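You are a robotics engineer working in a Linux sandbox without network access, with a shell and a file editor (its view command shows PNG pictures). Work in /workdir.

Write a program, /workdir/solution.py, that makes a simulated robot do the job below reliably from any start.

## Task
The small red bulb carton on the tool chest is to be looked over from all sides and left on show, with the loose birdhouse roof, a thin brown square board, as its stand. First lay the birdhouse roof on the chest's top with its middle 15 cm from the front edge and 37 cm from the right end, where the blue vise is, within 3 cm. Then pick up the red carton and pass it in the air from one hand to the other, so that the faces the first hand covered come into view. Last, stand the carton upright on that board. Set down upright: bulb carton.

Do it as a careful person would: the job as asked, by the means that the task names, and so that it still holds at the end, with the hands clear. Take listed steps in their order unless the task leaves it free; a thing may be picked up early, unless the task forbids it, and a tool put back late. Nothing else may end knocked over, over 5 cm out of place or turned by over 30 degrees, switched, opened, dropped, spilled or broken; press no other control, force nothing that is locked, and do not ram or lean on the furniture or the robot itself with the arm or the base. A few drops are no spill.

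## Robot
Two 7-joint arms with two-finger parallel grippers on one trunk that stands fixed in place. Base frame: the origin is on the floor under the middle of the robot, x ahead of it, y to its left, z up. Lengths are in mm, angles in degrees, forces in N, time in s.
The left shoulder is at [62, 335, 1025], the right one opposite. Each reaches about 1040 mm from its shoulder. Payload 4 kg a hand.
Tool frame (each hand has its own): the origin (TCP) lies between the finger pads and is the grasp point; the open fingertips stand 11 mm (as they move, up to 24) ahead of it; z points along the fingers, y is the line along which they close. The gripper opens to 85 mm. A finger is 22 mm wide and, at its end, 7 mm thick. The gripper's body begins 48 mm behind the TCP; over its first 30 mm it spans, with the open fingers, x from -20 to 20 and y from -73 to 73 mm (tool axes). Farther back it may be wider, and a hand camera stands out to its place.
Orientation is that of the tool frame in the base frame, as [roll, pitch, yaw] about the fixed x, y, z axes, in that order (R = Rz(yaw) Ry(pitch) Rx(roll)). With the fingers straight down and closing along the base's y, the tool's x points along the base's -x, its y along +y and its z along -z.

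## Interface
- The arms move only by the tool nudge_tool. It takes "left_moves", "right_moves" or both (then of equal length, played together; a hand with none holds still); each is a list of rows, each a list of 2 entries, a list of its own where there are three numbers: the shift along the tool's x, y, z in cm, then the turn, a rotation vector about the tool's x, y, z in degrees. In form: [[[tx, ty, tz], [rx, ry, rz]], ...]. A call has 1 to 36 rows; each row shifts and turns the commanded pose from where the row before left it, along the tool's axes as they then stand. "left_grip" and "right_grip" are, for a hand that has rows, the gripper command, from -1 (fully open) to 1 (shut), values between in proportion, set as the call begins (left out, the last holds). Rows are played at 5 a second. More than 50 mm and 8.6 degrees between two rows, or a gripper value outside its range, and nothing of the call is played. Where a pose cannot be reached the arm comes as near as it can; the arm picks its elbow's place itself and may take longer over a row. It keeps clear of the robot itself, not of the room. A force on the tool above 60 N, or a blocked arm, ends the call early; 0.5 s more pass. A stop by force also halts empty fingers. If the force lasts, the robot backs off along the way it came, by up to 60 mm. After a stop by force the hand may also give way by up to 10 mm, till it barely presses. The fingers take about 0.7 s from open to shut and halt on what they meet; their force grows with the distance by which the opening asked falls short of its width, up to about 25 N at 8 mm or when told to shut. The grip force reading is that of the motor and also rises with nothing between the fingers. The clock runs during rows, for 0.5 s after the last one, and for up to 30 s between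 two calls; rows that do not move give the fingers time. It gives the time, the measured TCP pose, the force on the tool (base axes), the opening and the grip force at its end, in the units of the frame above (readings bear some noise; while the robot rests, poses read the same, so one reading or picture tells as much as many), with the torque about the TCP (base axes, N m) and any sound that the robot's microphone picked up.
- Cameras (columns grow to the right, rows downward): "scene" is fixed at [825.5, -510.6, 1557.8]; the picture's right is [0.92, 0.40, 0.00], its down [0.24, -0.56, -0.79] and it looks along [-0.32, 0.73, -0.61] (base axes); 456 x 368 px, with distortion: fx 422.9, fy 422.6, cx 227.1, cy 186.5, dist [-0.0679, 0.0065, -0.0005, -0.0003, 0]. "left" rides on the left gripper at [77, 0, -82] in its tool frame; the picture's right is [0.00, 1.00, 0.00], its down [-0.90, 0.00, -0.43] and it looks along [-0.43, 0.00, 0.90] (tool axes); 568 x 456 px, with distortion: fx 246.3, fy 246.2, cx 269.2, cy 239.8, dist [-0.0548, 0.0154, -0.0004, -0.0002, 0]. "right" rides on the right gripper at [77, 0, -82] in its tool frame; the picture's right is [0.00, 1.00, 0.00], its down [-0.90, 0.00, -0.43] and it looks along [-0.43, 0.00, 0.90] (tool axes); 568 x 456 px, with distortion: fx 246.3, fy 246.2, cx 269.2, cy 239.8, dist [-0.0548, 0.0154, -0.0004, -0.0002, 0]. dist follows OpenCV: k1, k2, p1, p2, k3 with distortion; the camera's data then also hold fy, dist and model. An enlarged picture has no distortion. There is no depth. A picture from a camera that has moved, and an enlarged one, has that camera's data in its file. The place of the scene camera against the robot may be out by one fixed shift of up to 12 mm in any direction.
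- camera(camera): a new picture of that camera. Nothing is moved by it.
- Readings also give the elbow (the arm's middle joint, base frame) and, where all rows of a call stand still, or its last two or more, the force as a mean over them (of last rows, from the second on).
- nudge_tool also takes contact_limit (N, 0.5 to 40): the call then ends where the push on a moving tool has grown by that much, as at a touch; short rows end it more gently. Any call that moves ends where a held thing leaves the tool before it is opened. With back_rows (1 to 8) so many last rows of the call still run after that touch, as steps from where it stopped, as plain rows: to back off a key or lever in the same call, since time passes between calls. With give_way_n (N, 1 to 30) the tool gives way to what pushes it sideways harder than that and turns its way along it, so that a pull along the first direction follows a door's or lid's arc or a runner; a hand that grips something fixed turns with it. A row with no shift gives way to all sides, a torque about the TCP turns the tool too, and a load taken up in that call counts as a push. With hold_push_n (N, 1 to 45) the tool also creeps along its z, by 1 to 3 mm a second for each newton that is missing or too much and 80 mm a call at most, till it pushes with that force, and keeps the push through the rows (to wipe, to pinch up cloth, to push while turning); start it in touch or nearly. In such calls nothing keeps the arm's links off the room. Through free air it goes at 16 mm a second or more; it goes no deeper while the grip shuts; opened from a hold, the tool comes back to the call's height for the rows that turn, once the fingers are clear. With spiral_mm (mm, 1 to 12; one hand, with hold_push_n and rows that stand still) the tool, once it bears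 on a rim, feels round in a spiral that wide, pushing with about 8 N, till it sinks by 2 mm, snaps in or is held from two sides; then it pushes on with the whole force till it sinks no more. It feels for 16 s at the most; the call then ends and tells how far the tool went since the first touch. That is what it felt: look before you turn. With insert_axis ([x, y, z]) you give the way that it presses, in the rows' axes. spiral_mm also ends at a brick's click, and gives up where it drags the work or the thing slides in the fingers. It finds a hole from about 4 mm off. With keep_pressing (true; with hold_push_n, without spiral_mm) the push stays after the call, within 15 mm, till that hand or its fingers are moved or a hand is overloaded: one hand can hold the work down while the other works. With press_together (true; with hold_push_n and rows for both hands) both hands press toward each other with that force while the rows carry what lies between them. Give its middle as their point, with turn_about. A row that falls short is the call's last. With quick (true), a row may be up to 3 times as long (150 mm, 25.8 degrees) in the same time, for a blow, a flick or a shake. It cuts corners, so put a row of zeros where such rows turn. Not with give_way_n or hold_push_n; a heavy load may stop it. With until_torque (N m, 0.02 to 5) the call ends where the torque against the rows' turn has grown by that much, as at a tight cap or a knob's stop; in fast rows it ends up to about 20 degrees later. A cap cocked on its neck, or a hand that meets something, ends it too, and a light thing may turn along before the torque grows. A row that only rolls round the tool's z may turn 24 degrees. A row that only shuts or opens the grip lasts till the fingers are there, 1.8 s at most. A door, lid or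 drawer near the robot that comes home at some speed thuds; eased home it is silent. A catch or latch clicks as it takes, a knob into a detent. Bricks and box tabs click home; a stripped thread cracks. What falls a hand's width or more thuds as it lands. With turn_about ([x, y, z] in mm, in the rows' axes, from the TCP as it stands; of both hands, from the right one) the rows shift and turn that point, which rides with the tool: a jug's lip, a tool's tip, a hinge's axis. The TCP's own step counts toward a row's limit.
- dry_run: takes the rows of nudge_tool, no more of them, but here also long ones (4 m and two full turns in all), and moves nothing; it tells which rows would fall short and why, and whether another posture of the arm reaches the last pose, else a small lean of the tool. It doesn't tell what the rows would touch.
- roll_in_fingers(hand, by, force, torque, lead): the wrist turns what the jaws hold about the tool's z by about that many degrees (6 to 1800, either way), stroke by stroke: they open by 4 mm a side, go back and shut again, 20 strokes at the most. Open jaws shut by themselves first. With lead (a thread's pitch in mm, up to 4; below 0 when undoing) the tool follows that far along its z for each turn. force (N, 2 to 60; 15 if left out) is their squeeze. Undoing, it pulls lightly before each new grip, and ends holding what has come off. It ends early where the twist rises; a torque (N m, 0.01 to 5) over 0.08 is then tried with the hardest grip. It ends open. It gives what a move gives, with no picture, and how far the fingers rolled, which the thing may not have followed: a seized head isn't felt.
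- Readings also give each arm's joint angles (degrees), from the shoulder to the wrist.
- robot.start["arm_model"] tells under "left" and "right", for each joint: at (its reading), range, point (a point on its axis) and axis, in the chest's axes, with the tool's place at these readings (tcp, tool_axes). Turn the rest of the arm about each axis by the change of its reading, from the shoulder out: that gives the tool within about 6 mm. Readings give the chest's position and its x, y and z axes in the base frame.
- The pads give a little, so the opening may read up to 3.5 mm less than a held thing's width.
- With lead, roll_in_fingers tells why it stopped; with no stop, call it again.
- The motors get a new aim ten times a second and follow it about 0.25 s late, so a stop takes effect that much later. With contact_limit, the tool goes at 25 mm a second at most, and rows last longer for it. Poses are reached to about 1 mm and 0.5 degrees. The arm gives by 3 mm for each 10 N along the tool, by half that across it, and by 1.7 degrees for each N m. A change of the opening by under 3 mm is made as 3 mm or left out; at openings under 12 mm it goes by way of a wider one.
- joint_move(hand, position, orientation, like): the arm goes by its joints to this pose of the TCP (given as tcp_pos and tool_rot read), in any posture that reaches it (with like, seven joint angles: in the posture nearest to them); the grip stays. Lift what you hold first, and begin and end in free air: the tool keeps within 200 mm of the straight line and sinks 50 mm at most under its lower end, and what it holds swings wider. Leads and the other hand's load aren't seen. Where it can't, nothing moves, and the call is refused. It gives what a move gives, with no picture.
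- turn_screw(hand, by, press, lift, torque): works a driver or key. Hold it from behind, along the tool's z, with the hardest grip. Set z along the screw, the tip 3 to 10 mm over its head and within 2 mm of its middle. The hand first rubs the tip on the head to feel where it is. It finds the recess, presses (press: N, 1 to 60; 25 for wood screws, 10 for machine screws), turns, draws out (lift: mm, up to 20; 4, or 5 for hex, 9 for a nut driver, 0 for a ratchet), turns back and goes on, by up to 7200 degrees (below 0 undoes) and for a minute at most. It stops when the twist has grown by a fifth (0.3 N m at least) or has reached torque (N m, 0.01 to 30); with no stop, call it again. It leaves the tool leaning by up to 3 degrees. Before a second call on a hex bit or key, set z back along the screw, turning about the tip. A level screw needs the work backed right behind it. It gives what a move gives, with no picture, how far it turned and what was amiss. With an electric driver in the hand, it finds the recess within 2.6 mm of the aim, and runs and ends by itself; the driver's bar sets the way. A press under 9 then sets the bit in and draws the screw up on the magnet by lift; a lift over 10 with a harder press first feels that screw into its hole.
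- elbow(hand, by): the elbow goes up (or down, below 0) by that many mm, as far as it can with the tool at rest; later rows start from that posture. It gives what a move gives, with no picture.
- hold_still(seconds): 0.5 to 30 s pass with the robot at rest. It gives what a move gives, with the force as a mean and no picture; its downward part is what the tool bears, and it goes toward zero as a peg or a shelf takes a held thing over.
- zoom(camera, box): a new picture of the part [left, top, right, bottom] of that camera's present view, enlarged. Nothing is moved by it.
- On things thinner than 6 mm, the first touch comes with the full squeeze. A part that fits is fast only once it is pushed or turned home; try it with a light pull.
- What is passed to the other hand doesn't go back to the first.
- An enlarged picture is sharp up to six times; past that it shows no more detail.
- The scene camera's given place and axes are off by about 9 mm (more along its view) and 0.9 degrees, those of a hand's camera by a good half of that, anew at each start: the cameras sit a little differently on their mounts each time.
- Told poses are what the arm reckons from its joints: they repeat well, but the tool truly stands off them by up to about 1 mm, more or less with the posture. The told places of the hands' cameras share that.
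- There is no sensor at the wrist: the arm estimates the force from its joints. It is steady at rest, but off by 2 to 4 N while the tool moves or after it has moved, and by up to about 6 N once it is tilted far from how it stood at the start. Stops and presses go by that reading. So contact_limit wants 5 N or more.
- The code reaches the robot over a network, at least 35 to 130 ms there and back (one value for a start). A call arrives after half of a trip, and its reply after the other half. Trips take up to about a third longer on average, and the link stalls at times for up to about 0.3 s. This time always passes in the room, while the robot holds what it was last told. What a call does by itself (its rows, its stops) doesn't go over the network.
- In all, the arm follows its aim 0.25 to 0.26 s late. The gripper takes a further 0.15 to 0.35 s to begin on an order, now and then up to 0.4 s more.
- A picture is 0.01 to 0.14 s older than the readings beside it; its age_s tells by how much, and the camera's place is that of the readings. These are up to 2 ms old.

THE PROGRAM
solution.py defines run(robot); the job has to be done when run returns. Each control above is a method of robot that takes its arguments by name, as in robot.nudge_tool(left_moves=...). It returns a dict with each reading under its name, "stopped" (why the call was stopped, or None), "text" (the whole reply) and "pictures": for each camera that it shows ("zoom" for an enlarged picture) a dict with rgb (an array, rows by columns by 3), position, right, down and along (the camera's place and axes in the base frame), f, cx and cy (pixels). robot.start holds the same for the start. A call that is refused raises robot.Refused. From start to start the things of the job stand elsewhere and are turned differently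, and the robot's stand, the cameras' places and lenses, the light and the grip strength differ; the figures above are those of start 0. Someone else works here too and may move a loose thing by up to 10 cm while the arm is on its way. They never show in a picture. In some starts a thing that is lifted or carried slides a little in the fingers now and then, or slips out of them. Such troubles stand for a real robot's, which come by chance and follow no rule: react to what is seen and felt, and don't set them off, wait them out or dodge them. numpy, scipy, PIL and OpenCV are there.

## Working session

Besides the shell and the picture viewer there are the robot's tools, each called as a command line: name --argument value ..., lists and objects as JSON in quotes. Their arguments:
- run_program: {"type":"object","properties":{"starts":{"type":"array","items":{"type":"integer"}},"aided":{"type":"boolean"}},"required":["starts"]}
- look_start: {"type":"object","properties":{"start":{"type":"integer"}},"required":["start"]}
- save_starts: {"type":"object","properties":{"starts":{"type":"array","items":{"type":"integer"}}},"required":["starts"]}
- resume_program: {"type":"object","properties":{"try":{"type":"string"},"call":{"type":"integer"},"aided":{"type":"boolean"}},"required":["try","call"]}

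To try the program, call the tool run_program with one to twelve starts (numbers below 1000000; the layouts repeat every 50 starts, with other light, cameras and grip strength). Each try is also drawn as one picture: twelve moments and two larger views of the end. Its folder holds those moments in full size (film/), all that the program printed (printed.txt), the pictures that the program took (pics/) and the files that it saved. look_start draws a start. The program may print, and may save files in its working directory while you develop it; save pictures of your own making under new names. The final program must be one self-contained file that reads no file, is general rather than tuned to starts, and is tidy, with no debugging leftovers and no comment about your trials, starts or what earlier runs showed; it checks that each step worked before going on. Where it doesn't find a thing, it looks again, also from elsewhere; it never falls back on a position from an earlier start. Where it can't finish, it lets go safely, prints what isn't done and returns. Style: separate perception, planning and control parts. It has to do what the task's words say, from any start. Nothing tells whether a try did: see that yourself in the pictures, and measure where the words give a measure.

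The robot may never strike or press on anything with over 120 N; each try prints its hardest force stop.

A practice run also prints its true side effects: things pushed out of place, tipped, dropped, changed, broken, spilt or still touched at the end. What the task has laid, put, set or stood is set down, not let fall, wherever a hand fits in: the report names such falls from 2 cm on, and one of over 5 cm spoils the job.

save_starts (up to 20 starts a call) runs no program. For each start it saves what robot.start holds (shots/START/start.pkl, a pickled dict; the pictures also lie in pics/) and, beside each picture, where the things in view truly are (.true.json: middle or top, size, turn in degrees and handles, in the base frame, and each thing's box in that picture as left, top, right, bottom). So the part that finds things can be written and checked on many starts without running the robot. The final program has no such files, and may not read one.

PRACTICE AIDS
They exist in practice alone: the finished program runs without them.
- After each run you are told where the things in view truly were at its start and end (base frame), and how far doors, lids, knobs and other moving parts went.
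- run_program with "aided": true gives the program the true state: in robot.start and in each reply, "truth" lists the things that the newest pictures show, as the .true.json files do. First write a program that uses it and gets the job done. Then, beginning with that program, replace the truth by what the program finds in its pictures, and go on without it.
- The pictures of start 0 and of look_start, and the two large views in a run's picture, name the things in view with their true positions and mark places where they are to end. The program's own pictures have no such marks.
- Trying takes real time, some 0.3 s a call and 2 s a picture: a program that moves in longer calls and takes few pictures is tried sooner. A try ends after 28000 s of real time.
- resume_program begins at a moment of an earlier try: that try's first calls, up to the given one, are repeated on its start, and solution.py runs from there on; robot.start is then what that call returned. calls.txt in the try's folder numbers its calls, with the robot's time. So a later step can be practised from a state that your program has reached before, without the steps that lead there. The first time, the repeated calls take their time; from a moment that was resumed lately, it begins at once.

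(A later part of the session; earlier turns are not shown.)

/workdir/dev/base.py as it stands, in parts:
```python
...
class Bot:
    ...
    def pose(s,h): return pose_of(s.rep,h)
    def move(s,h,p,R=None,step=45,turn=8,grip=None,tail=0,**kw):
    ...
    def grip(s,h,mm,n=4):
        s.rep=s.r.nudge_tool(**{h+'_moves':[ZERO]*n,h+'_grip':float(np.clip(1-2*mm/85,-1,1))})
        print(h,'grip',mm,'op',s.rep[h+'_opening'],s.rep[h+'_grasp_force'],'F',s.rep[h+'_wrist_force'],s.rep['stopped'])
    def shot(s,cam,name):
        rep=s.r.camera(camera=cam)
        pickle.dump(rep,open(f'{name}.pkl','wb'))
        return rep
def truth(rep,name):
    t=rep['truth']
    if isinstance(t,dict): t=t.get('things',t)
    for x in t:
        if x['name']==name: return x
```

```bash
cd /workdir; ls runs/004_start0 runs/004_start0/pics; tail -n +2 runs/004_start0/printed.txt | cut -c1-330 | grep -v '^\[{'
```

```text
runs/004_start0:
a_l0.pkl
a_l1.pkl
a_l2.pkl
a_l3.pkl
a_l4.pkl
a_r0.pkl
a_r1.pkl
a_r2.pkl
a_r3.pkl
calls.txt
film
film.png
pics
printed.txt
solution.py

runs/004_start0/pics:
000_left.json
000_left.png
000_right.json
000_right.png
000_scene.json
000_scene.png
002_right.json
002_right.png
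004_left.json
004_left.png
007_right.json
007_right.png
009_right.json
009_right.png
016_right.json
016_right.png
018_left.json
018_left.png
021_left.json
021_left.png
023_left.json
023_left.png
029_left.json
029_left.png
030_zoom.json
030_zoom.png
right -> [ 700. -200. 1300.] err [-147.5    0.5  -85.1] 0.42 stop None F [0.2, 0.3, -1.3] op 85.3 0.0 j [13.7, 33.2, -3.4, 29.0, 2.1, 117.5, 164.5] t 2.9 []
t: 2.9
left_tcp_pos: [324.8, 189.4, 1187.6]
left_tool_rot: [180.0, 0.0, -180.0]
left_wrist_force: [-0.2, 0.0, -0.7]
left_ft_torque: [-0.07, 0.03, -0.02]
left_opening: 85.3
left_grasp_force: 0.1
left_joint angles: [26.1, -1.4, -1.5, 81.9, 0.0, 99.5, 152.4]
left_elbow: [53.1, 338.9, 1444.9]
right_tcp_pos: [552.5, -199.5, 1214.9]
right_tool_rot: [179.9, 0.4, -179.9]
right_wrist_force: [0.2, 0.3, -1.3]
right_ft_torque: [-0.04, 0.01, 0.0]
right_opening: 85.3
right_grasp_force: 0.0
right_joint angles: [13.7, 33.2, -3.4, 29.0, 2.1, 117.5, 164.5]
right_elbow: [284.9, -281.1, 1377.1]
right hand out of reach, approached as far as the arm can: row 4 (row 4: joint 6 at its end (1 is at the shoulder); short by 6.0 mm and 0.0 degrees)
right joints allow a turn about the tool's z of: [340.0, -10.0]
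chest position: [-0.1, -0.1, 1024.9]
chest axes: [[1.0, 0.0, 0.0], [0.0, 1.0, 0.0], [0.0, 0.0, 1.0]]
dict_keys(['stopped', 'text', 't', 'left_tcp_pos', 'left_tool_rot', 'left_wrist_force', 'left_ft_torque', 'left_opening', 'left_grasp_force', 'left_joint angles', 'left_elbow', 'right_tcp_pos', 'right_tool_rot', 'right_wrist_force', 'right_ft_torque', 'right_opening', 'right_grasp_force', 'right_joint angles', 'right_elbow', 'ri
taken
dict_keys(['stopped', 'text', 'taken', 'truth', 'pictures'])
left -> [ 750.  350. 1300.] err [-227.8  -85.1  -60.5] 0.42 stop None F [-0.1, -0.5, 0.3] op 85.3 0.1 j [10.2, 26.2, 6.0, 36.0, -3.1, 117.5, 173.8] t 4.9 []
right -> [ 801.   75. 1100.] err [-236.1 -259.7  107.5] 0.83 stop None F [0.2, 1.0, -1.5] op 85.3 0.0 j [15.0, 35.7, -3.5, 25.8, 2.4, 117.7, 163.3] t 5.9 []
right -> [801.  75. 975.] err [-195.6 -214.1  191.6] 1.14 stop None F [0.1, -0.8, -0.5] op 85.3 0.1 j [18.7, 45.2, -3.2, 15.3, 2.7, 118.4, 160.4] t 7.1 []
right -> [801.  75. 930.] err [-159.6 -172.2  185.2] 2.16 stop None F [0.0, -0.5, 0.4] op 85.3 0.1 j [21.5, 53.4, -2.9, 8.6, 2.7, 115.9, 158.1] t 12.5 []
t: 12.5
left_tcp_pos: [522.5, 264.7, 1239.3]
left_tool_rot: [-179.9, 0.5, 180.0]
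left_wrist_force: [-0.8, 0.4, -0.1]
left_ft_torque: [-0.15, 0.07, -0.06]
left_opening: 85.3
left_grasp_force: 0.0
left_joint angles: [10.3, 26.2, 6.0, 36.0, -3.0, 117.4, 173.7]
left_elbow: [244.0, 301.8, 1401.9]
right_tcp_pos: [641.4, -97.2, 1115.2]
right_tool_rot: [179.2, 2.0, -179.9]
right_wrist_force: [0.0, -0.5, 0.4]
right_ft_torque: [0.07, -0.08, 0.11]
right_opening: 85.3
right_grasp_force: 0.1
right_joint angles: [21.5, 53.4, -2.9, 8.6, 2.7, 115.9, 158.1]
right_elbow: [375.9, -211.1, 1276.2]
right joints allow a turn about the tool's z of: [330.0, -10.0]
chest position: [-0.1, -0.1, 1024.9]
chest axes: [[1.0, 0.0, 0.0], [0.0, 1.0, 0.0], [0.0, 0.0, 1.0]]
right -> [ 720.   -30.  1115.2] err [-78.5 -67.5   0.3] 0.14 stop None F [-0.1, -0.5, 0.5] op 85.3 0.0 j [21.5, 53.3, -2.9, 8.6, 2.7, 115.9, 158.1] t 13.3 []
t: 13.3
left_tcp_pos: [522.5, 264.7, 1239.4]
left_tool_rot: [-179.9, 0.5, 180.0]
left_wrist_force: [-0.8, 0.5, 0.0]
left_ft_torque: [-0.16, 0.06, -0.07]
left_opening: 85.3
left_grasp_force: 0.0
left_joint angles: [10.3, 26.2, 6.0, 36.0, -3.0, 117.4, 173.7]
left_elbow: [244.0, 301.8, 1401.9]
right_tcp_pos: [641.5, -97.5, 1115.5]
right_tool_rot: [179.2, 2.1, 180.0]
right_wrist_force: [-0.1, -0.5, 0.5]
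right_ft_torque: [0.08, -0.09, 0.12]
right_opening: 85.3
right_grasp_force: 0.0
right_joint angles: [21.5, 53.3, -2.9, 8.6, 2.7, 115.9, 158.1]
right_elbow: [376.1, -211.8, 1275.9]
right hand out of reach, approached as far as the arm can: row 1 (row 1: joint 6 at its end (1 is at the shoulder); short by 8.0 mm and 0.0 degrees)
right joints allow a turn about the tool's z of: [330.0, -10.0]
chest position: [-0.1, -0.1, 1024.9]
chest axes: [[1.0, 0.0, 0.0], [0.0, 1.0, 0.0], [0.0, 0.0, 1.0]]
right -> [ 720.  -30. 1100.] err [-78.5 -67.4  15.5] 2.25 stop None F [0.0, -0.5, 0.4] op 85.3 0.1 j [21.5, 53.3, -2.9, 8.6, 2.7, 115.9, 158.1] t 14.1 []
left -> [ 710.  532. 1150.] err [-169.5 -241.2   79. ] 78.4 stop None F [0.7, 1.2, -2.0] op 85.3 0.0 j [-6.7, 30.7, -32.1, 33.8, 17.6, 117.6, 175.6] t 15.7 []
left -> [ 710.  532. 1070.] err [-159.5 -225.1  146.8] 73.31 stop None F [-0.6, 1.3, 0.1] op 85.3 0.1 j [-15.1, 34.9, -55.8, 35.7, 32.8, 117.5, 175.4] t 16.9 []
left -> [ 710.  532. 1022.] err [-155.  -217.7  187.2] 71.01 stop None F [-0.1, -0.6, -1.6] op 85.3 0.0 j [-18.2, 37.2, -65.3, 37.1, 39.0, 117.7, 175.5] t 18.2 []
left grip 74 op 74.3 0.0 F [-0.1, -0.6, -1.7] None
left grip 71 op 71.2 0.1 F [-0.1, -0.5, -1.6] None
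left grip 68 op 68.5 0.1 F [-0.2, -0.5, -1.6] None
left -> [ 710.  532. 1080.] err [-153.4 -215.1  126.4] 70.01 stop None F [0.8, 1.4, -1.0] op 68.5 0.1 j [-19.3, 38.2, -69.1, 37.7, 41.6, 117.8, 175.6] t 23.8 []
left -> [ 710.  532. 1015.] err [-149.4 -208.7  183.9] 68.13 stop None F [-0.1, -0.2, -0.1] op 68.5 0.0 j [-21.9, 40.1, -76.5, 40.0, 46.6, 117.5, 175.3] t 25.2 []
left grip 85 op 85.3 0.0 F [-0.2, -0.3, -0.1] None
left -> [ 710.  532. 1150.] err [-148.8 -206.9   47.4] 67.63 stop None F [-0.1, 1.0, -0.5] op 85.3 0.0 j [-22.8, 40.7, -78.7, 40.5, 47.7, 117.4, 175.3] t 27.8 []
```

View /workdir/runs/004_start0/film.png

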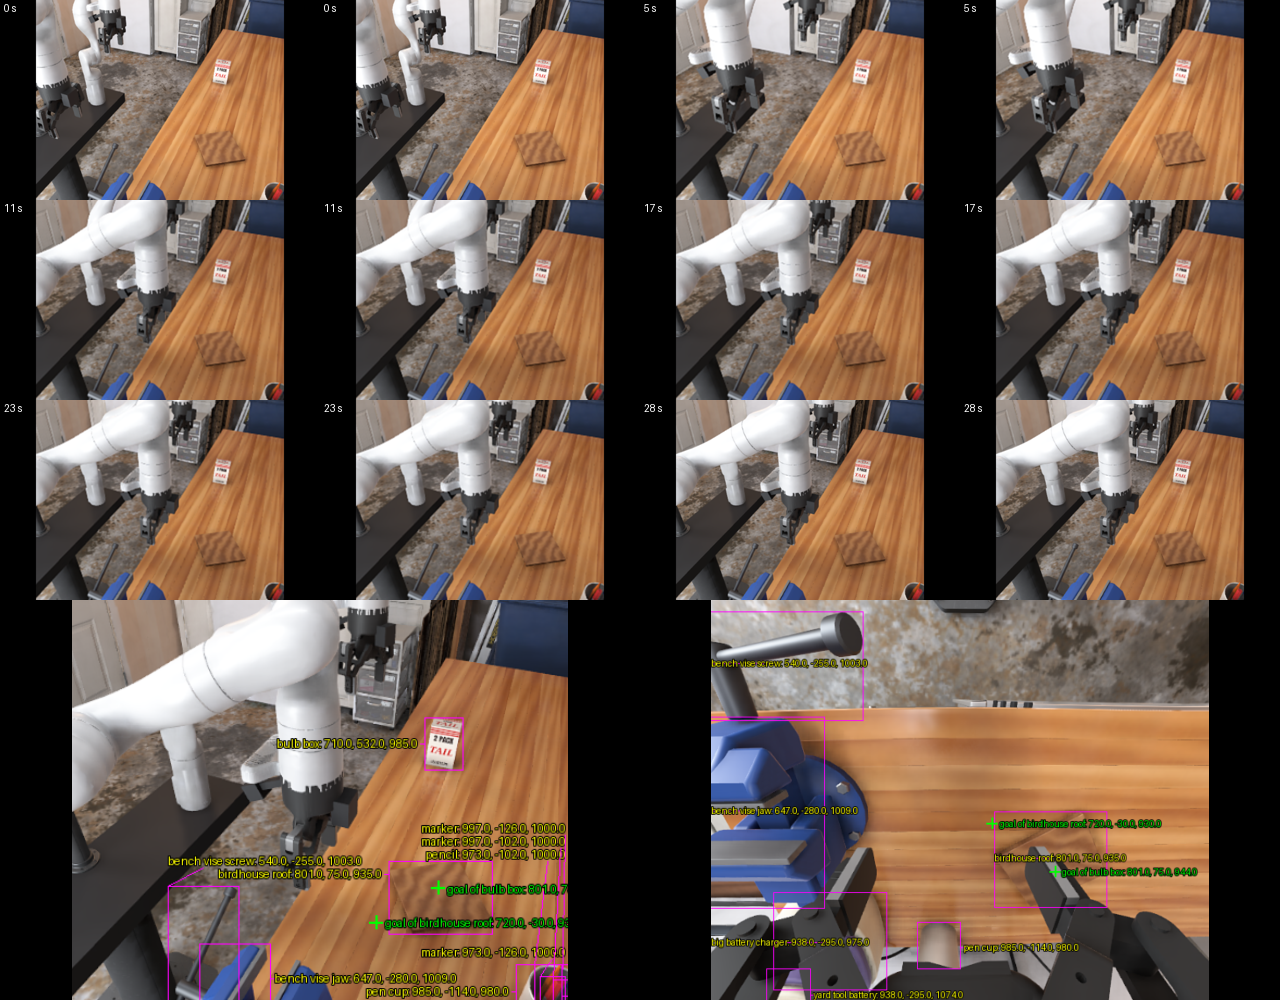

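```bash
cd /workdir; cat > dev/kin.py <<'EOF'
import numpy as np,pickle
from scipy.spatial.transform import Rotation as Rot
from scipy.optimize import least_squares
d=pickle.load(open('/workdir/shots/1/start.pkl','rb'))
def fk(h,q):
    m=d['arm_model'][h]; R=np.eye(3); t=np.zeros(3); pts=[]
    for a,p,q0,qq in zip(m['axis'],m['point'],m['at'],q):
        a=np.array(a);p=np.array(p); pts.append(R@p+t+[0,0,1025])
        Ri=Rot.from_rotvec(a/np.linalg.norm(a)*np.radians(qq-q0)).as_matrix()
        t=t+R@(p-Ri@p); R=R@Ri
    return R@np.array(m['tcp'])+t+[0,0,1025], R@np.array(m['tool_axes']).T, np.array(pts)
def axes(yaw,lean):
    return (Rot.from_euler('z', yaw, degrees=True)*Rot.from_euler('y', -lean, degrees=True)).as_matrix() @ np.diag([1.,-1,-1])
def ik(h,p,R,q0):
    def f(q):
        a,B,_=fk(h,q); return np.r_[a-p,300*Rot.from_matrix(B.T@R).as_rotvec(),0.01*(q-q0)]
    rg=np.array(d['arm_model'][h]['range'])
    s=least_squares(f,q0,bounds=(rg[:,0],rg[:,1])); return s.x.round(0),np.abs(s.fun[:6]).max().round(1),fk(h,s.x)[2][[3,5]].round(0).tolist()
if __name__=='__main__':
    q0=np.array([0,20,0,90,0,30,0.])
    for h,p,y,l in [('right',[450,-380,1250],0,40),('right',[520,-380,1250],0,35),('right',[560,-80,1250],20,40),('left',[560,380,1250],0,45),('right',[720,-30,985],10,85),('right',[670,-130,985],0,85),('right',[740,150,1030],45,85),('left',[740,150,1080],-45,45),('left',[590,400,1020],45,45),('left',[590,230,1020],-50,45),('left',[972,409,1020],23,65)]:
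        print(h,p,y,l,*ik(h,np.array(p),axes(y,l),q0))
    for s in range(30):
        e=pickle.load(open(f'/workdir/shots/{s}/start.pkl','rb')); print(s,e['left_tcp_pos'],e['left_tool_rot'],e['right_tcp_pos'],e['right_tool_rot'],e['left_joint angles'][2],e['right_joint angles'][2]) if s%3==0 else 0
EOF
python3 dev/kin.py; python3 -c "
from PIL import Image
a=Image.open('/workdir/runs/004_start0/pics/002_right.png');b=Image.open('/workdir/runs/004_start0/pics/029_left.png');c=Image.open('/workdir/runs/004_start0/pics/030_zoom.png');print(c.size)
M=Image.new('RGB',(568*2+c.size[0],max(456,c.size[1])));M.paste(a,(0,0));M.paste(b,(568,0));M.paste(c,(1136,0));M.save('/workdir/pics/t.png')"; cat runs/004_start0/pics/030_zoom.json
```

```text
right [450, -380, 1250] 0 40 [ -0. -16.   9.  95.  -5.  61.  11.] 0.0 [[-55.0, -335.0, 1430.0], [251.0, -380.0, 1487.0]]
right [520, -380, 1250] 0 35 [-4. -3.  6. 82. -6. 66. 11.] 0.0 [[37.0, -334.0, 1445.0], [343.0, -380.0, 1504.0]]
right [560, -80, 1250] 20 40 [ 20.   7. -12.  75.  10.  59. -13.] 0.0 [[112.0, -317.0, 1442.0], [373.0, -148.0, 1487.0]]
left [560, 380, 1250] 0 45 [-3. -4.  6. 90. -9. 50. 13.] 0.0 [[31.0, 334.0, 1445.0], [341.0, 380.0, 1469.0]]
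right [720, -30, 985] 10 85 [ 39.  49.   6. 110. -27. -63.   6.] 0.0 [[310.0, -137.0, 1303.0], [416.0, -84.0, 1012.0]]
right [670, -130, 985] 0 85 [ 41.  46.  10. 123. -34. -72.   1.] 0.0 [[293.0, -138.0, 1319.0], [362.0, -130.0, 1012.0]]
right [740, 150, 1030] 45 85 [ 18.  53. -20.  88.  19. -41.   3.] 0.0 [[378.0, -233.0, 1283.0], [522.0, -68.0, 1057.0]]
left [740, 150, 1080] -45 45 [-16.  36. -34.  73. -11.  40.  45.] 0.0 [[294.0, 403.0, 1367.0], [585.0, 305.0, 1299.0]]
left [590, 400, 1020] 45 45 [ 61.  31.  71. 110.   5.  25. -51.] 0.0 [[176.0, 140.0, 1382.0], [435.0, 245.0, 1239.0]]
left [590, 230, 1020] -50 45 [-54.  36. -67. 105.  -1.  27.  52.] 0.0 [[196.0, 530.0, 1369.0], [449.0, 398.0, 1239.0]]
left [972, 409, 1020] 23 65 [ 17.  61.  41.  52.  -4.  15. -35.] 0.0 [[416.0, 228.0, 1224.0], [714.0, 300.0, 1151.0]]
0 [324.7, 189.4, 1187.6] [180.0, 0.0, -180.0] [415.1, -197.8, 1137.1] [-180.0, 0.0, -180.0] -1.5 -53.7
3 [361.6, 103.4, 1200.4] [179.9, 0.0, 180.0] [404.3, -220.7, 1163.6] [179.9, 0.2, -179.9] -11.6 92.6
6 [432.3, 155.4, 1137.2] [-180.0, 0.0, -179.9] [394.3, -238.1, 1137.2] [-180.0, 0.1, 179.9] -36.8 -75.4
9 [320.2, 197.3, 1218.7] [180.0, 0.1, -180.0] [436.8, -143.2, 1137.2] [-180.0, 0.0, -180.0] 25.6 -31.3
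12 [429.3, 163.4, 1137.4] [-180.0, 0.0, 180.0] [319.5, -198.8, 1213.2] [180.0, 0.0, -180.0] -35.4 54.6
15 [311.7, 211.3, 1224.1] [180.0, 0.0, -180.0] [355.0, -124.7, 1195.9] [-180.0, 0.0, 180.0] 56.2 -1.0
18 [353.7, 127.9, 1208.5] [180.0, 0.0, 180.0] [333.1, -174.2, 1218.4] [-180.0, 0.0, 180.0] -1.9 1.0
21 [343.4, 153.9, 1183.0] [180.0, 0.0, 180.0] [344.2, -152.7, 1185.2] [180.0, 0.0, -180.0] -11.8 0.3
24 [350.0, 138.4, 1163.8] [-180.0, 0.0, -180.0] [348.0, -142.1, 1215.5] [180.0, 0.0, -180.0] -5.2 -2.9
27 [366.7, 83.5, 1136.9] [-180.0, 0.0, -180.0] [416.9, -193.5, 1163.5] [-180.0, 0.0, 180.0] -7.6 -39.5
(456, 373)
{"position": [825.5, -510.6, 1557.8], "right": [0.9154, 0.4026, 0.0], "down": [0.2447, -0.5563, -0.7941], "along": [-0.3197, 0.727, -0.6077], "f": 1288.6, "cx": -121.0, "cy": 392.3, "age_s": 0.113}
```

View /workdir/pics/t.png

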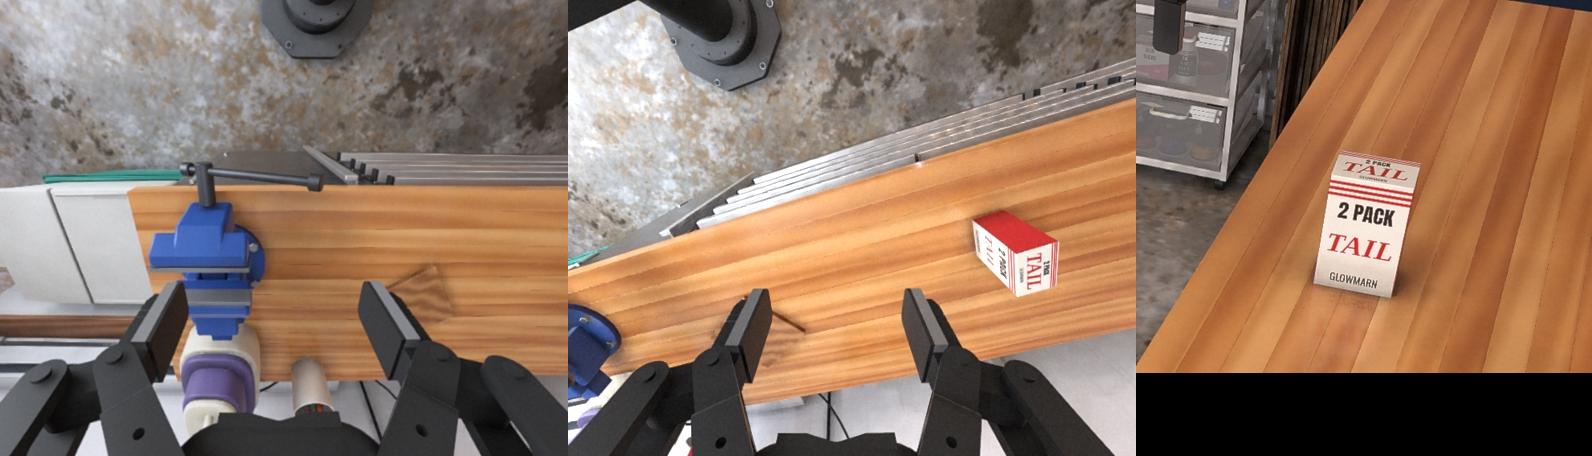

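```bash
cd /workdir && cat >> dev/base.py <<'EOF'
def axes(yaw,lean):
    return (Rot.from_euler('z', yaw, degrees=True)*Rot.from_euler('y', -lean, degrees=True)).as_matrix() @ np.diag([1.,-1,-1])
def jm(b,h,p,R,like):
    b.rep=b.r.joint_move(hand=h,position=list(map(float,p)),orientation=Rot.from_matrix(R).as_euler('xyz',degrees=True).tolist(),like=like)
    print('jm',h,b.rep[h+'_tcp_pos'],b.rep[h+'_joint angles'],b.rep['t'],b.rep['stopped'])
def dirv(yaw): return np.array([np.cos(np.radians(yaw)),np.sin(np.radians(yaw)),0])
def wrap(a,p=360): return (a+p/2)%p-p/2
def tr(rep,name):
    t=truth(rep,name); return None if t is None else (t['centre'],t['yaw'],t['tilt'])
EOF
cat dev/base.py > solution.py; cat >> solution.py <<'EOF'
def run(robot):
    b=Bot(robot)
    B=truth(robot.start,'birdhouse roof'); C=truth(robot.start,'bulb box'); V=truth(robot.start,'bench vise jaw')
    goal=np.array(V['centre'][:2])+[73,250]
    jm(b,'right',[480,-380,1250],axes(0,35),[0,-10,0,90,0,65,0])
    jm(b,'left',[520,380,1250],axes(0,45),[0,-10,0,90,0,50,0])
    b.shot('right','r0'); b.shot('left','l0')
    b.move('right',[560,-50,1230],axes(20,38))
    b.shot('right','r1')
    c=np.array(B['centre'],float)
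    yaw=np.degrees(np.arctan2(c[1]+335,c[0]-62))
    R=axes(yaw,40)
    b.move('right',np.r_[c[:2],941]-R[:,2]*130,R)
    b.shot('right','r2')
    p=np.r_[c[:2],941]-R[:,2]*11
    b.move('right',p+[0,0,25],R)
    b.shot('right','r3')
    r=b.move('right',p+[0,0,-10],R,step=5,contact_limit=6)
    print(r['text'])
    q,R=b.pose('right')
    d=goal-c[:2]
    r=b.move('right',q+np.r_[d,0],R,step=15,hold_push_n=8,insert_axis=(R.T@[0,0,-1]).tolist())
    print(r['text'])
    q,_=b.pose('right')
    b.move('right',q+[0,0,30],R)
    b.move('right',q-R[:,2]*160,R)
    r=b.shot('right','r4'); print(tr(r,'birdhouse roof'),goal)
    b.move('right',[520,-150,1150],axes(25,60))
    c=np.array(C['centre'],float)
    rad=np.degrees(np.arctan2(c[1]-335,c[0]-62))
    yaw=rad+wrap(C['yaw']-rad,90)
    along70=abs(wrap(yaw-C['yaw'],180))<45
    depth,width=(70,50) if along70 else (50,70)
    R=axes(yaw,45)
    g=c+[0,0,55-18]-dirv(yaw)*(depth/2-22)
    print('yaw',yaw,width)
    b.move('left',g-R[:,2]*130,R); b.shot('left','l1')
    b.move('left',g-R[:,2]*60,R); b.shot('left','l2')
    b.move('left',g,R,step=10,contact_limit=6); b.shot('left','l3')
    for o in (width+4,width,width-3): b.grip('left',o)
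    b.shot('left','l4')
    b.move('left',g+[0,0,50],R,step=15)
    r=b.shot('left','l5'); print(tr(r,'bulb box'))
    H=np.array([goal[0]+10,goal[1]+200,985+50])
    R=axes(-45,45)
    b.move('left',H+[0,0,37]-dirv(-45)*(depth/2-22),R,step=25,turn=6)
    r=b.shot('left','l6'); print(tr(r,'bulb box'))
    R2=axes(45,85)
    g2=H+[0,0,-15]-dirv(45)*(width/2-22)
    b.move('right',g2-R2[:,2]*130,R2)
    r=b.shot('right','r5'); print(tr(r,'bulb box'))
    b.shot('left','l7')
    b.move('right',g2-R2[:,2]*60,R2)
    b.shot('right','r6')
    r=b.move('right',g2,R2,step=10,contact_limit=6); print(r['text'])
    b.shot('right','r7');b.shot('left','l8')
    robot.zoom(camera='scene',box=[170,60,400,280])
    for o in (depth+4,depth,depth-3): b.grip('right',o)
    b.grip('left',width+15)
    q,R=b.pose('left')
    b.move('left',q-R[:,2]*120,R,step=20)
    r=b.shot('right','r8'); print(tr(r,'bulb box'))
    b.shot('left','l9')
    Bn=np.array(truth(b.shot('scene','s1'),'birdhouse roof')['centre'])
    R3=axes(10,85)
    g3=np.r_[Bn[:2],941+40]-dirv(10)*(width/2-22)
    b.move('right',g3+[0,0,25],R3,step=25,turn=6)
    b.shot('right','r9'); b.shot('left','l10')
    r=b.move('right',g3+[0,0,-8],R3,step=3,contact_limit=5)
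    b.grip('right',85)
    q,_=b.pose('right')
    b.move('right',q-R3[:,2]*100,R3,step=20)
    r=b.shot('right','r10'); print(tr(r,'bulb box'))
EOF
```

```text
(no output)
```

run_program --starts '[0]' --aided true

```text
start 0: the program ran to its end; ended at 77 s after 54 calls; force stops 0; side effects: none; picture: runs/005_start0/film.png
truly, at the start (base frame, mm): birdhouse roof middle [801.0, 75.0, 935.0], turned -57.0 degrees; tool chest top top [805.0, 580.0, 930.0], turned -90.0 degrees; bulb box middle [710.0, 532.0, 985.0], turned 3.0 degrees; bench vise screw middle [540.0, -255.0, 1003.0], turned to 3780.0 degrees (shut 0.0, open 7200.0); bench vise jaw middle [647.0, -280.0, 1009.0], slid to 42.0 (shut 0.0, open 80.0)
truly, at the end (base frame, mm): birdhouse roof middle [722.0, -27.0, 935.0], turned -57.0 degrees; tool chest top top [805.0, 580.0, 930.0], turned -90.0 degrees; bulb box middle [724.0, -26.0, 996.0], turned -80.0 degrees; bench vise screw middle [540.0, -255.0, 1003.0], turned to 3780.0 degrees (shut 0.0, open 7200.0); bench vise jaw middle [647.0, -280.0, 1009.0], slid to 42.0 (shut 0.0, open 80.0); pencil middle [973.0, -102.0, 1000.0], turned -27.0 degrees; marker middle [973.0, -126.0, 1000.0], turned -21.0 degrees; pen cup middle [985.0, -114.0, 980.0], turned 0.0 degrees; marker middle [997.0, -102.0, 1000.0], turned -61.0 degrees; marker middle [997.0, -126.0, 1000.0], turned -41.0 degrees; big battery charger middle [938.0, -295.0, 975.0], turned 0.0 degrees; yard tool battery middle [938.0, -295.0, 1074.0], turned 0.0 degrees; top wide chest drawer middle [753.0, 453.0, 810.0], slid to 0.0 (shut 0.0, open 340.0)
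truly, parts that move: bench vise screw turns from 0 (shut) to 7200 (open) degrees: 3780 at the start, 3780 to 3780 on the way, 3780 at the end; bench vise jaw slides from 0 (shut) to 80 (open) mm: 42 at the start, 42 to 42 on the way, 42 at the end; tool chest key turns from 0 (shut) to 90 (open) degrees: -0 at the start, -0 to -0 on the way, -0 at the end; top wide chest drawer slides from 0 (shut) to 340 (open) mm: 0 at the start, 0 to 0 on the way, 0 at the end; fourth wide chest drawer slides from 0 (shut) to 340 (open) mm: 0 at the start, 0 to 0 on the way, 0 at the end; tool chest door turns from 0 (shut) to 100 (open) degrees: 0 at the start, 0 to 0 on the way, 0 at the end
-0.1  0.3] 0.23 stop None F [-0.4, 1.1, -3.2] op 49.6 6.2 j [1.1, 29.7, 2.7, 78.6, -46.0, 47.0, 70.7] t 49.1 []
([731.0, 170.0, 1033.0], -45.0, 0)
right -> [ 636.3   76.3 1031.3] err [0.1 0.1 0.9] 0.38 stop None F [-0.7, 2.1, -1.4] op 85.3 0.1 j [40.3, 41.4, 17.8, 115.4, -159.6, 65.5, 160.8] t 52.9 []
([731.0, 171.0, 1033.0], -45.0, 0)
right -> [ 685.6  125.6 1025.2] err [ 0.3 -0.3 -0.5] 0.63 stop None F [-1.4, 1.1, 0.2] op 85.3 0.0 j [40.9, 46.7, 16.9, 101.8, -159.8, 57.3, 156.9] t 54.1 []
right -> [ 727.9  167.9 1020. ] err [-0.3 -0.3 -0.2] 0.25 stop None F [-2.5, 0.0, -1.0] op 85.3 0.1 j [42.2, 52.0, 17.3, 89.5, -161.3, 50.0, 155.1] t 57.2 []
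t: 57.2
left_tcp_pos: [721.6, 179.3, 1072.0]
left_tool_rot: [179.8, -44.8, -44.7]
left_wrist_force: [1.1, 0.9, -1.1]
left_ft_torque: [-0.3, 0.26, -0.12]
left_opening: 49.6
left_grasp_force: 6.5
left_joint angles: [1.1, 29.7, 2.7, 78.7, -46.0, 47.0, 70.7]
left_elbow: [268.9, 332.0, 1390.0]
right_tcp_pos: [727.6, 167.6, 1019.8]
right_tool_rot: [178.5, -85.1, 46.3]
right_wrist_force: [-2.5, 0.0, -1.0]
right_ft_torque: [0.02, 0.0, -0.18]
right_opening: 85.3
right_grasp_force: 0.1
right_joint angles: [42.2, 52.0, 17.3, 89.5, -161.3, 50.0, 155.1]
right_elbow: [309.8, -111.1, 1282.0]
right joints allow a turn about the tool's z of: [360.0, -110.0]
chest position: [-0.1, -0.1, 1024.9]
chest axes: [[1.0, 0.0, 0.0], [0.0, 1.0, 0.0], [0.0, 0.0, 1.0]]
right grip 74 op 73.9 0.1 F [-2.6, -0.1, -1.1] None
right grip 70 op 70.3 0.2 F [-2.2, -0.5, -0.9] None
right grip 67 op 69.9 7.5 F [-2.3, -0.8, -0.7] None
left grip 65 op 65.1 0.1 F [0.0, 1.0, -1.2] None
left -> [ 661.7  239.4 1157. ] err [-0.5 -0.3  0.5] 0.08 stop None F [0.4, 1.7, -1.7] op 65.1 0.1 j [-5.2, 19.3, 4.3, 78.9, -43.2, 59.5, 69.0] t 65.8 []
([731.0, 171.0, 1033.0], -45.0, 0)
right -> [ 719.   -27.5 1006. ] err [1.9 0.7 1.2] 0.3 stop None F [-0.9, 0.7, -1.2] op 69.5 5.7 j [78.9, 80.8, 84.5, 110.7, -175.2, 41.1, 96.9] t 69.7 []
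right -> [719.  -27.5 973. ] err [ 0.1  1.1 10. ] 0.3 stop stopped in row 11 (right hand): the force on the tool changed by as much as was asked; the commanded pose now lies on the row's line, as far along as the tool got F [-0.9, 1.0, 0.2] op 69.3 5.5 j [79.7, 88.1, 87.2, 110.8, -175.9, 41.0, 89.7] t 72.7 []
right grip 85 op 85.3 0.0 F [-0.9, 1.2, -1.0] None
right -> [620.6 -45.1 991.6] err [-0.4  1.2 -0. ] 0.3 stop None F [0.7, 0.3, -1.3] op 85.3 0.0 j [90.9, 96.1, 96.7, 127.8, -166.1, 48.3, 73.5] t 76.8 []
([724.0, -26.0, 996.0], -80.0, 0)
```

```bash
cd /workdir; cat > dev/mont.py <<'EOF'
import sys,pickle,numpy as np
from PIL import Image,ImageDraw
def load(f):
    if f.endswith('.pkl'):
        p=pickle.load(open(f,'rb'))['pictures']; return Image.fromarray(list(p.values())[0]['rgb'])
    return Image.open(f).convert('RGB')
def mont(ims,cols,out,names=None,scale=1):
    ims=[Image.fromarray(i) if isinstance(i,np.ndarray) else i for i in ims]
    ims=[i.resize((int(i.size[0]*scale),int(i.size[1]*scale))) for i in ims]
    w=max(i.size[0] for i in ims);h=max(i.size[1] for i in ims)
    M=Image.new('RGB',(w*cols,h*((len(ims)+cols-1)//cols)))
    for k,i in enumerate(ims):
        M.paste(i,((k%cols)*w,(k//cols)*h))
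        if names: ImageDraw.Draw(M).text(((k%cols)*w+3,(k//cols)*h+3),str(names[k]),fill=(0,255,0))
    M.save(out)
if __name__=='__main__':
    fs=sys.argv[3:]; mont([load(f) for f in fs],int(sys.argv[1]),'/workdir/pics/t.png',[f[-22:] for f in fs],float(sys.argv[2]))
EOF
cd runs/005_start0; grep -E '^(jm|left ->|right ->|left grip|\(|yaw|stopped|right hand)' printed.txt | head -28| cut -c1-260; python3 ../../dev/mont.py 4 0.85 r0.pkl r1.pkl r2.pkl r4.pkl l0.pkl l1.pkl l2.pkl l5.pkl r5.pkl r7.pkl l8.pkl r9.pkl
```

```text
jm right [480.0, -379.8, 1250.2] [-0.9, -8.6, 8.6, 87.0, -4.7, 67.0, 10.1] 7.7 None
jm left [519.7, 379.7, 1250.4] [-2.1, -9.3, 7.8, 93.8, -7.9, 51.5, 13.0] 15.5 None
right -> [ 560.  -50. 1230.] err [-0.9 -0.7  0.8] 0.13 stop None F [-0.2, 0.1, -1.4] op 85.3 0.1 j [20.7, 10.7, -16.6, 73.3, 14.8, 60.1, -19.1] t 18.7 []
right -> [ 727.9   34.5 1040.6] err [ 0.1  1.  -1.5] 0.13 stop None F [-0.7, 0.5, -1.4] op 85.3 0.1 j [20.3, 39.2, -16.3, 66.3, 17.6, 36.4, -10.8] t 21.3 []
right -> [794.8  71.6 974.4] err [-0.8  0.3  0.1] 0.1 stop None F [0.3, 0.2, -1.5] op 85.3 0.0 j [22.8, 53.2, -15.0, 50.4, 18.1, 38.0, -9.0] t 22.8 []
right -> [794.8  71.6 939.4] err [-0.1 -0.8 16.7] 0.1 stop stopped in row 7 (right hand): the force on the tool changed by as much as was asked; the commanded pose now lies on the row's line, as far along as the tool got F [-0.5, 0.8, 1.1] op 85.3 0.2 j [22.9,
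stopped in row 7 (right hand): the force on the tool changed by as much as was asked; the commanded pose now lies on the row's line, as far along as the tool got
right -> [713.7 -34.2 956.1] err [ 1.4  3.  -0.1] 1.0 stop None F [1.6, 4.2, 7.2] op 85.3 0.9 j [12.9, 38.5, -16.1, 85.1, 18.0, 17.4, -8.2] t 27.2 []
right -> [715.1 -31.2 986. ] err [-1.6 -3.  -8.8] 0.73 stop None F [-1.8, 1.0, -1.5] op 85.3 0.1 j [11.7, 37.3, -18.3, 82.1, 17.0, 23.4, -6.7] t 28.2 []
right -> [ 625.3  -81.  1078.7] err [-0.   1.8  0.1] 0.1 stop None F [-0.4, 1.1, -1.2] op 85.3 0.1 j [2.7, 19.6, -25.6, 92.3, 10.4, 30.3, -2.2] t 29.7 []
([722.0, -27.0, 935.0], -57.0, 0) [720. -30.]
right -> [ 520. -150. 1150.] err [0.1 0.6 0.7] 0.37 stop None F [-1.4, 1.3, -2.0] op 85.3 0.1 j [-16.5, -8.0, -28.7, 122.5, -70.5, 14.0, 73.6] t 32.9 []
yaw 3.0 50
left -> [ 605.2  526.5 1113.9] err [-0.1  0.5 -0.7] 0.22 stop None F [0.1, -0.7, -3.3] op 85.3 0.0 j [-12.8, 11.0, 20.7, 99.1, -42.4, 36.8, 55.8] t 34.5 []
left -> [ 654.6  529.1 1064.4] err [ 0.5 -0.2  2.1] 0.21 stop None F [0.0, 1.0, -3.5] op 85.3 0.0 j [-14.1, 19.2, 16.9, 97.5, -49.8, 30.5, 61.5] t 35.6 []
left -> [ 697.   531.3 1022. ] err [-0.4  0.1 -1.7] 0.1 stop None F [0.6, 1.2, -1.3] op 85.3 0.0 j [-16.0, 26.8, 12.5, 94.6, -55.5, 25.8, 66.2] t 38.7 []
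left grip 54 op 54.4 0.1 F [0.7, 1.4, -1.4] None
left grip 50 op 50.4 0.1 F [0.6, 1.3, -1.6] None
left grip 47 op 49.6 6.2 F [0.5, 1.4, -1.3] None
left -> [ 697.   531.3 1072. ] err [ 0.6 -0.4  0.4] 0.1 stop None F [1.5, 1.3, -4.6] op 49.6 5.4 j [-11.9, 23.9, 18.6, 89.2, -46.9, 33.1, 55.3] t 45.4 []
([711.0, 532.0, 1037.0], 3.0, 0)
left -> [ 720.8  179.2 1072. ] err [ 1.  -0.1  0.3] 0.23 stop None F [-0.4, 1.1, -3.2] op 49.6 6.2 j [1.1, 29.7, 2.7, 78.6, -46.0, 47.0, 70.7] t 49.1 []
([731.0, 170.0, 1033.0], -45.0, 0)
right -> [ 636.3   76.3 1031.3] err [0.1 0.1 0.9] 0.38 stop None F [-0.7, 2.1, -1.4] op 85.3 0.1 j [40.3, 41.4, 17.8, 115.4, -159.6, 65.5, 160.8] t 52.9 []
([731.0, 171.0, 1033.0], -45.0, 0)
right -> [ 685.6  125.6 1025.2] err [ 0.3 -0.3 -0.5] 0.63 stop None F [-1.4, 1.1, 0.2] op 85.3 0.0 j [40.9, 46.7, 16.9, 101.8, -159.8, 57.3, 156.9] t 54.1 []
right -> [ 727.9  167.9 1020. ] err [-0.3 -0.3 -0.2] 0.25 stop None F [-2.5, 0.0, -1.0] op 85.3 0.1 j [42.2, 52.0, 17.3, 89.5, -161.3, 50.0, 155.1] t 57.2 []
left grip 65 op 65.1 0.1 F [0.0, 1.0, -1.2] None
```

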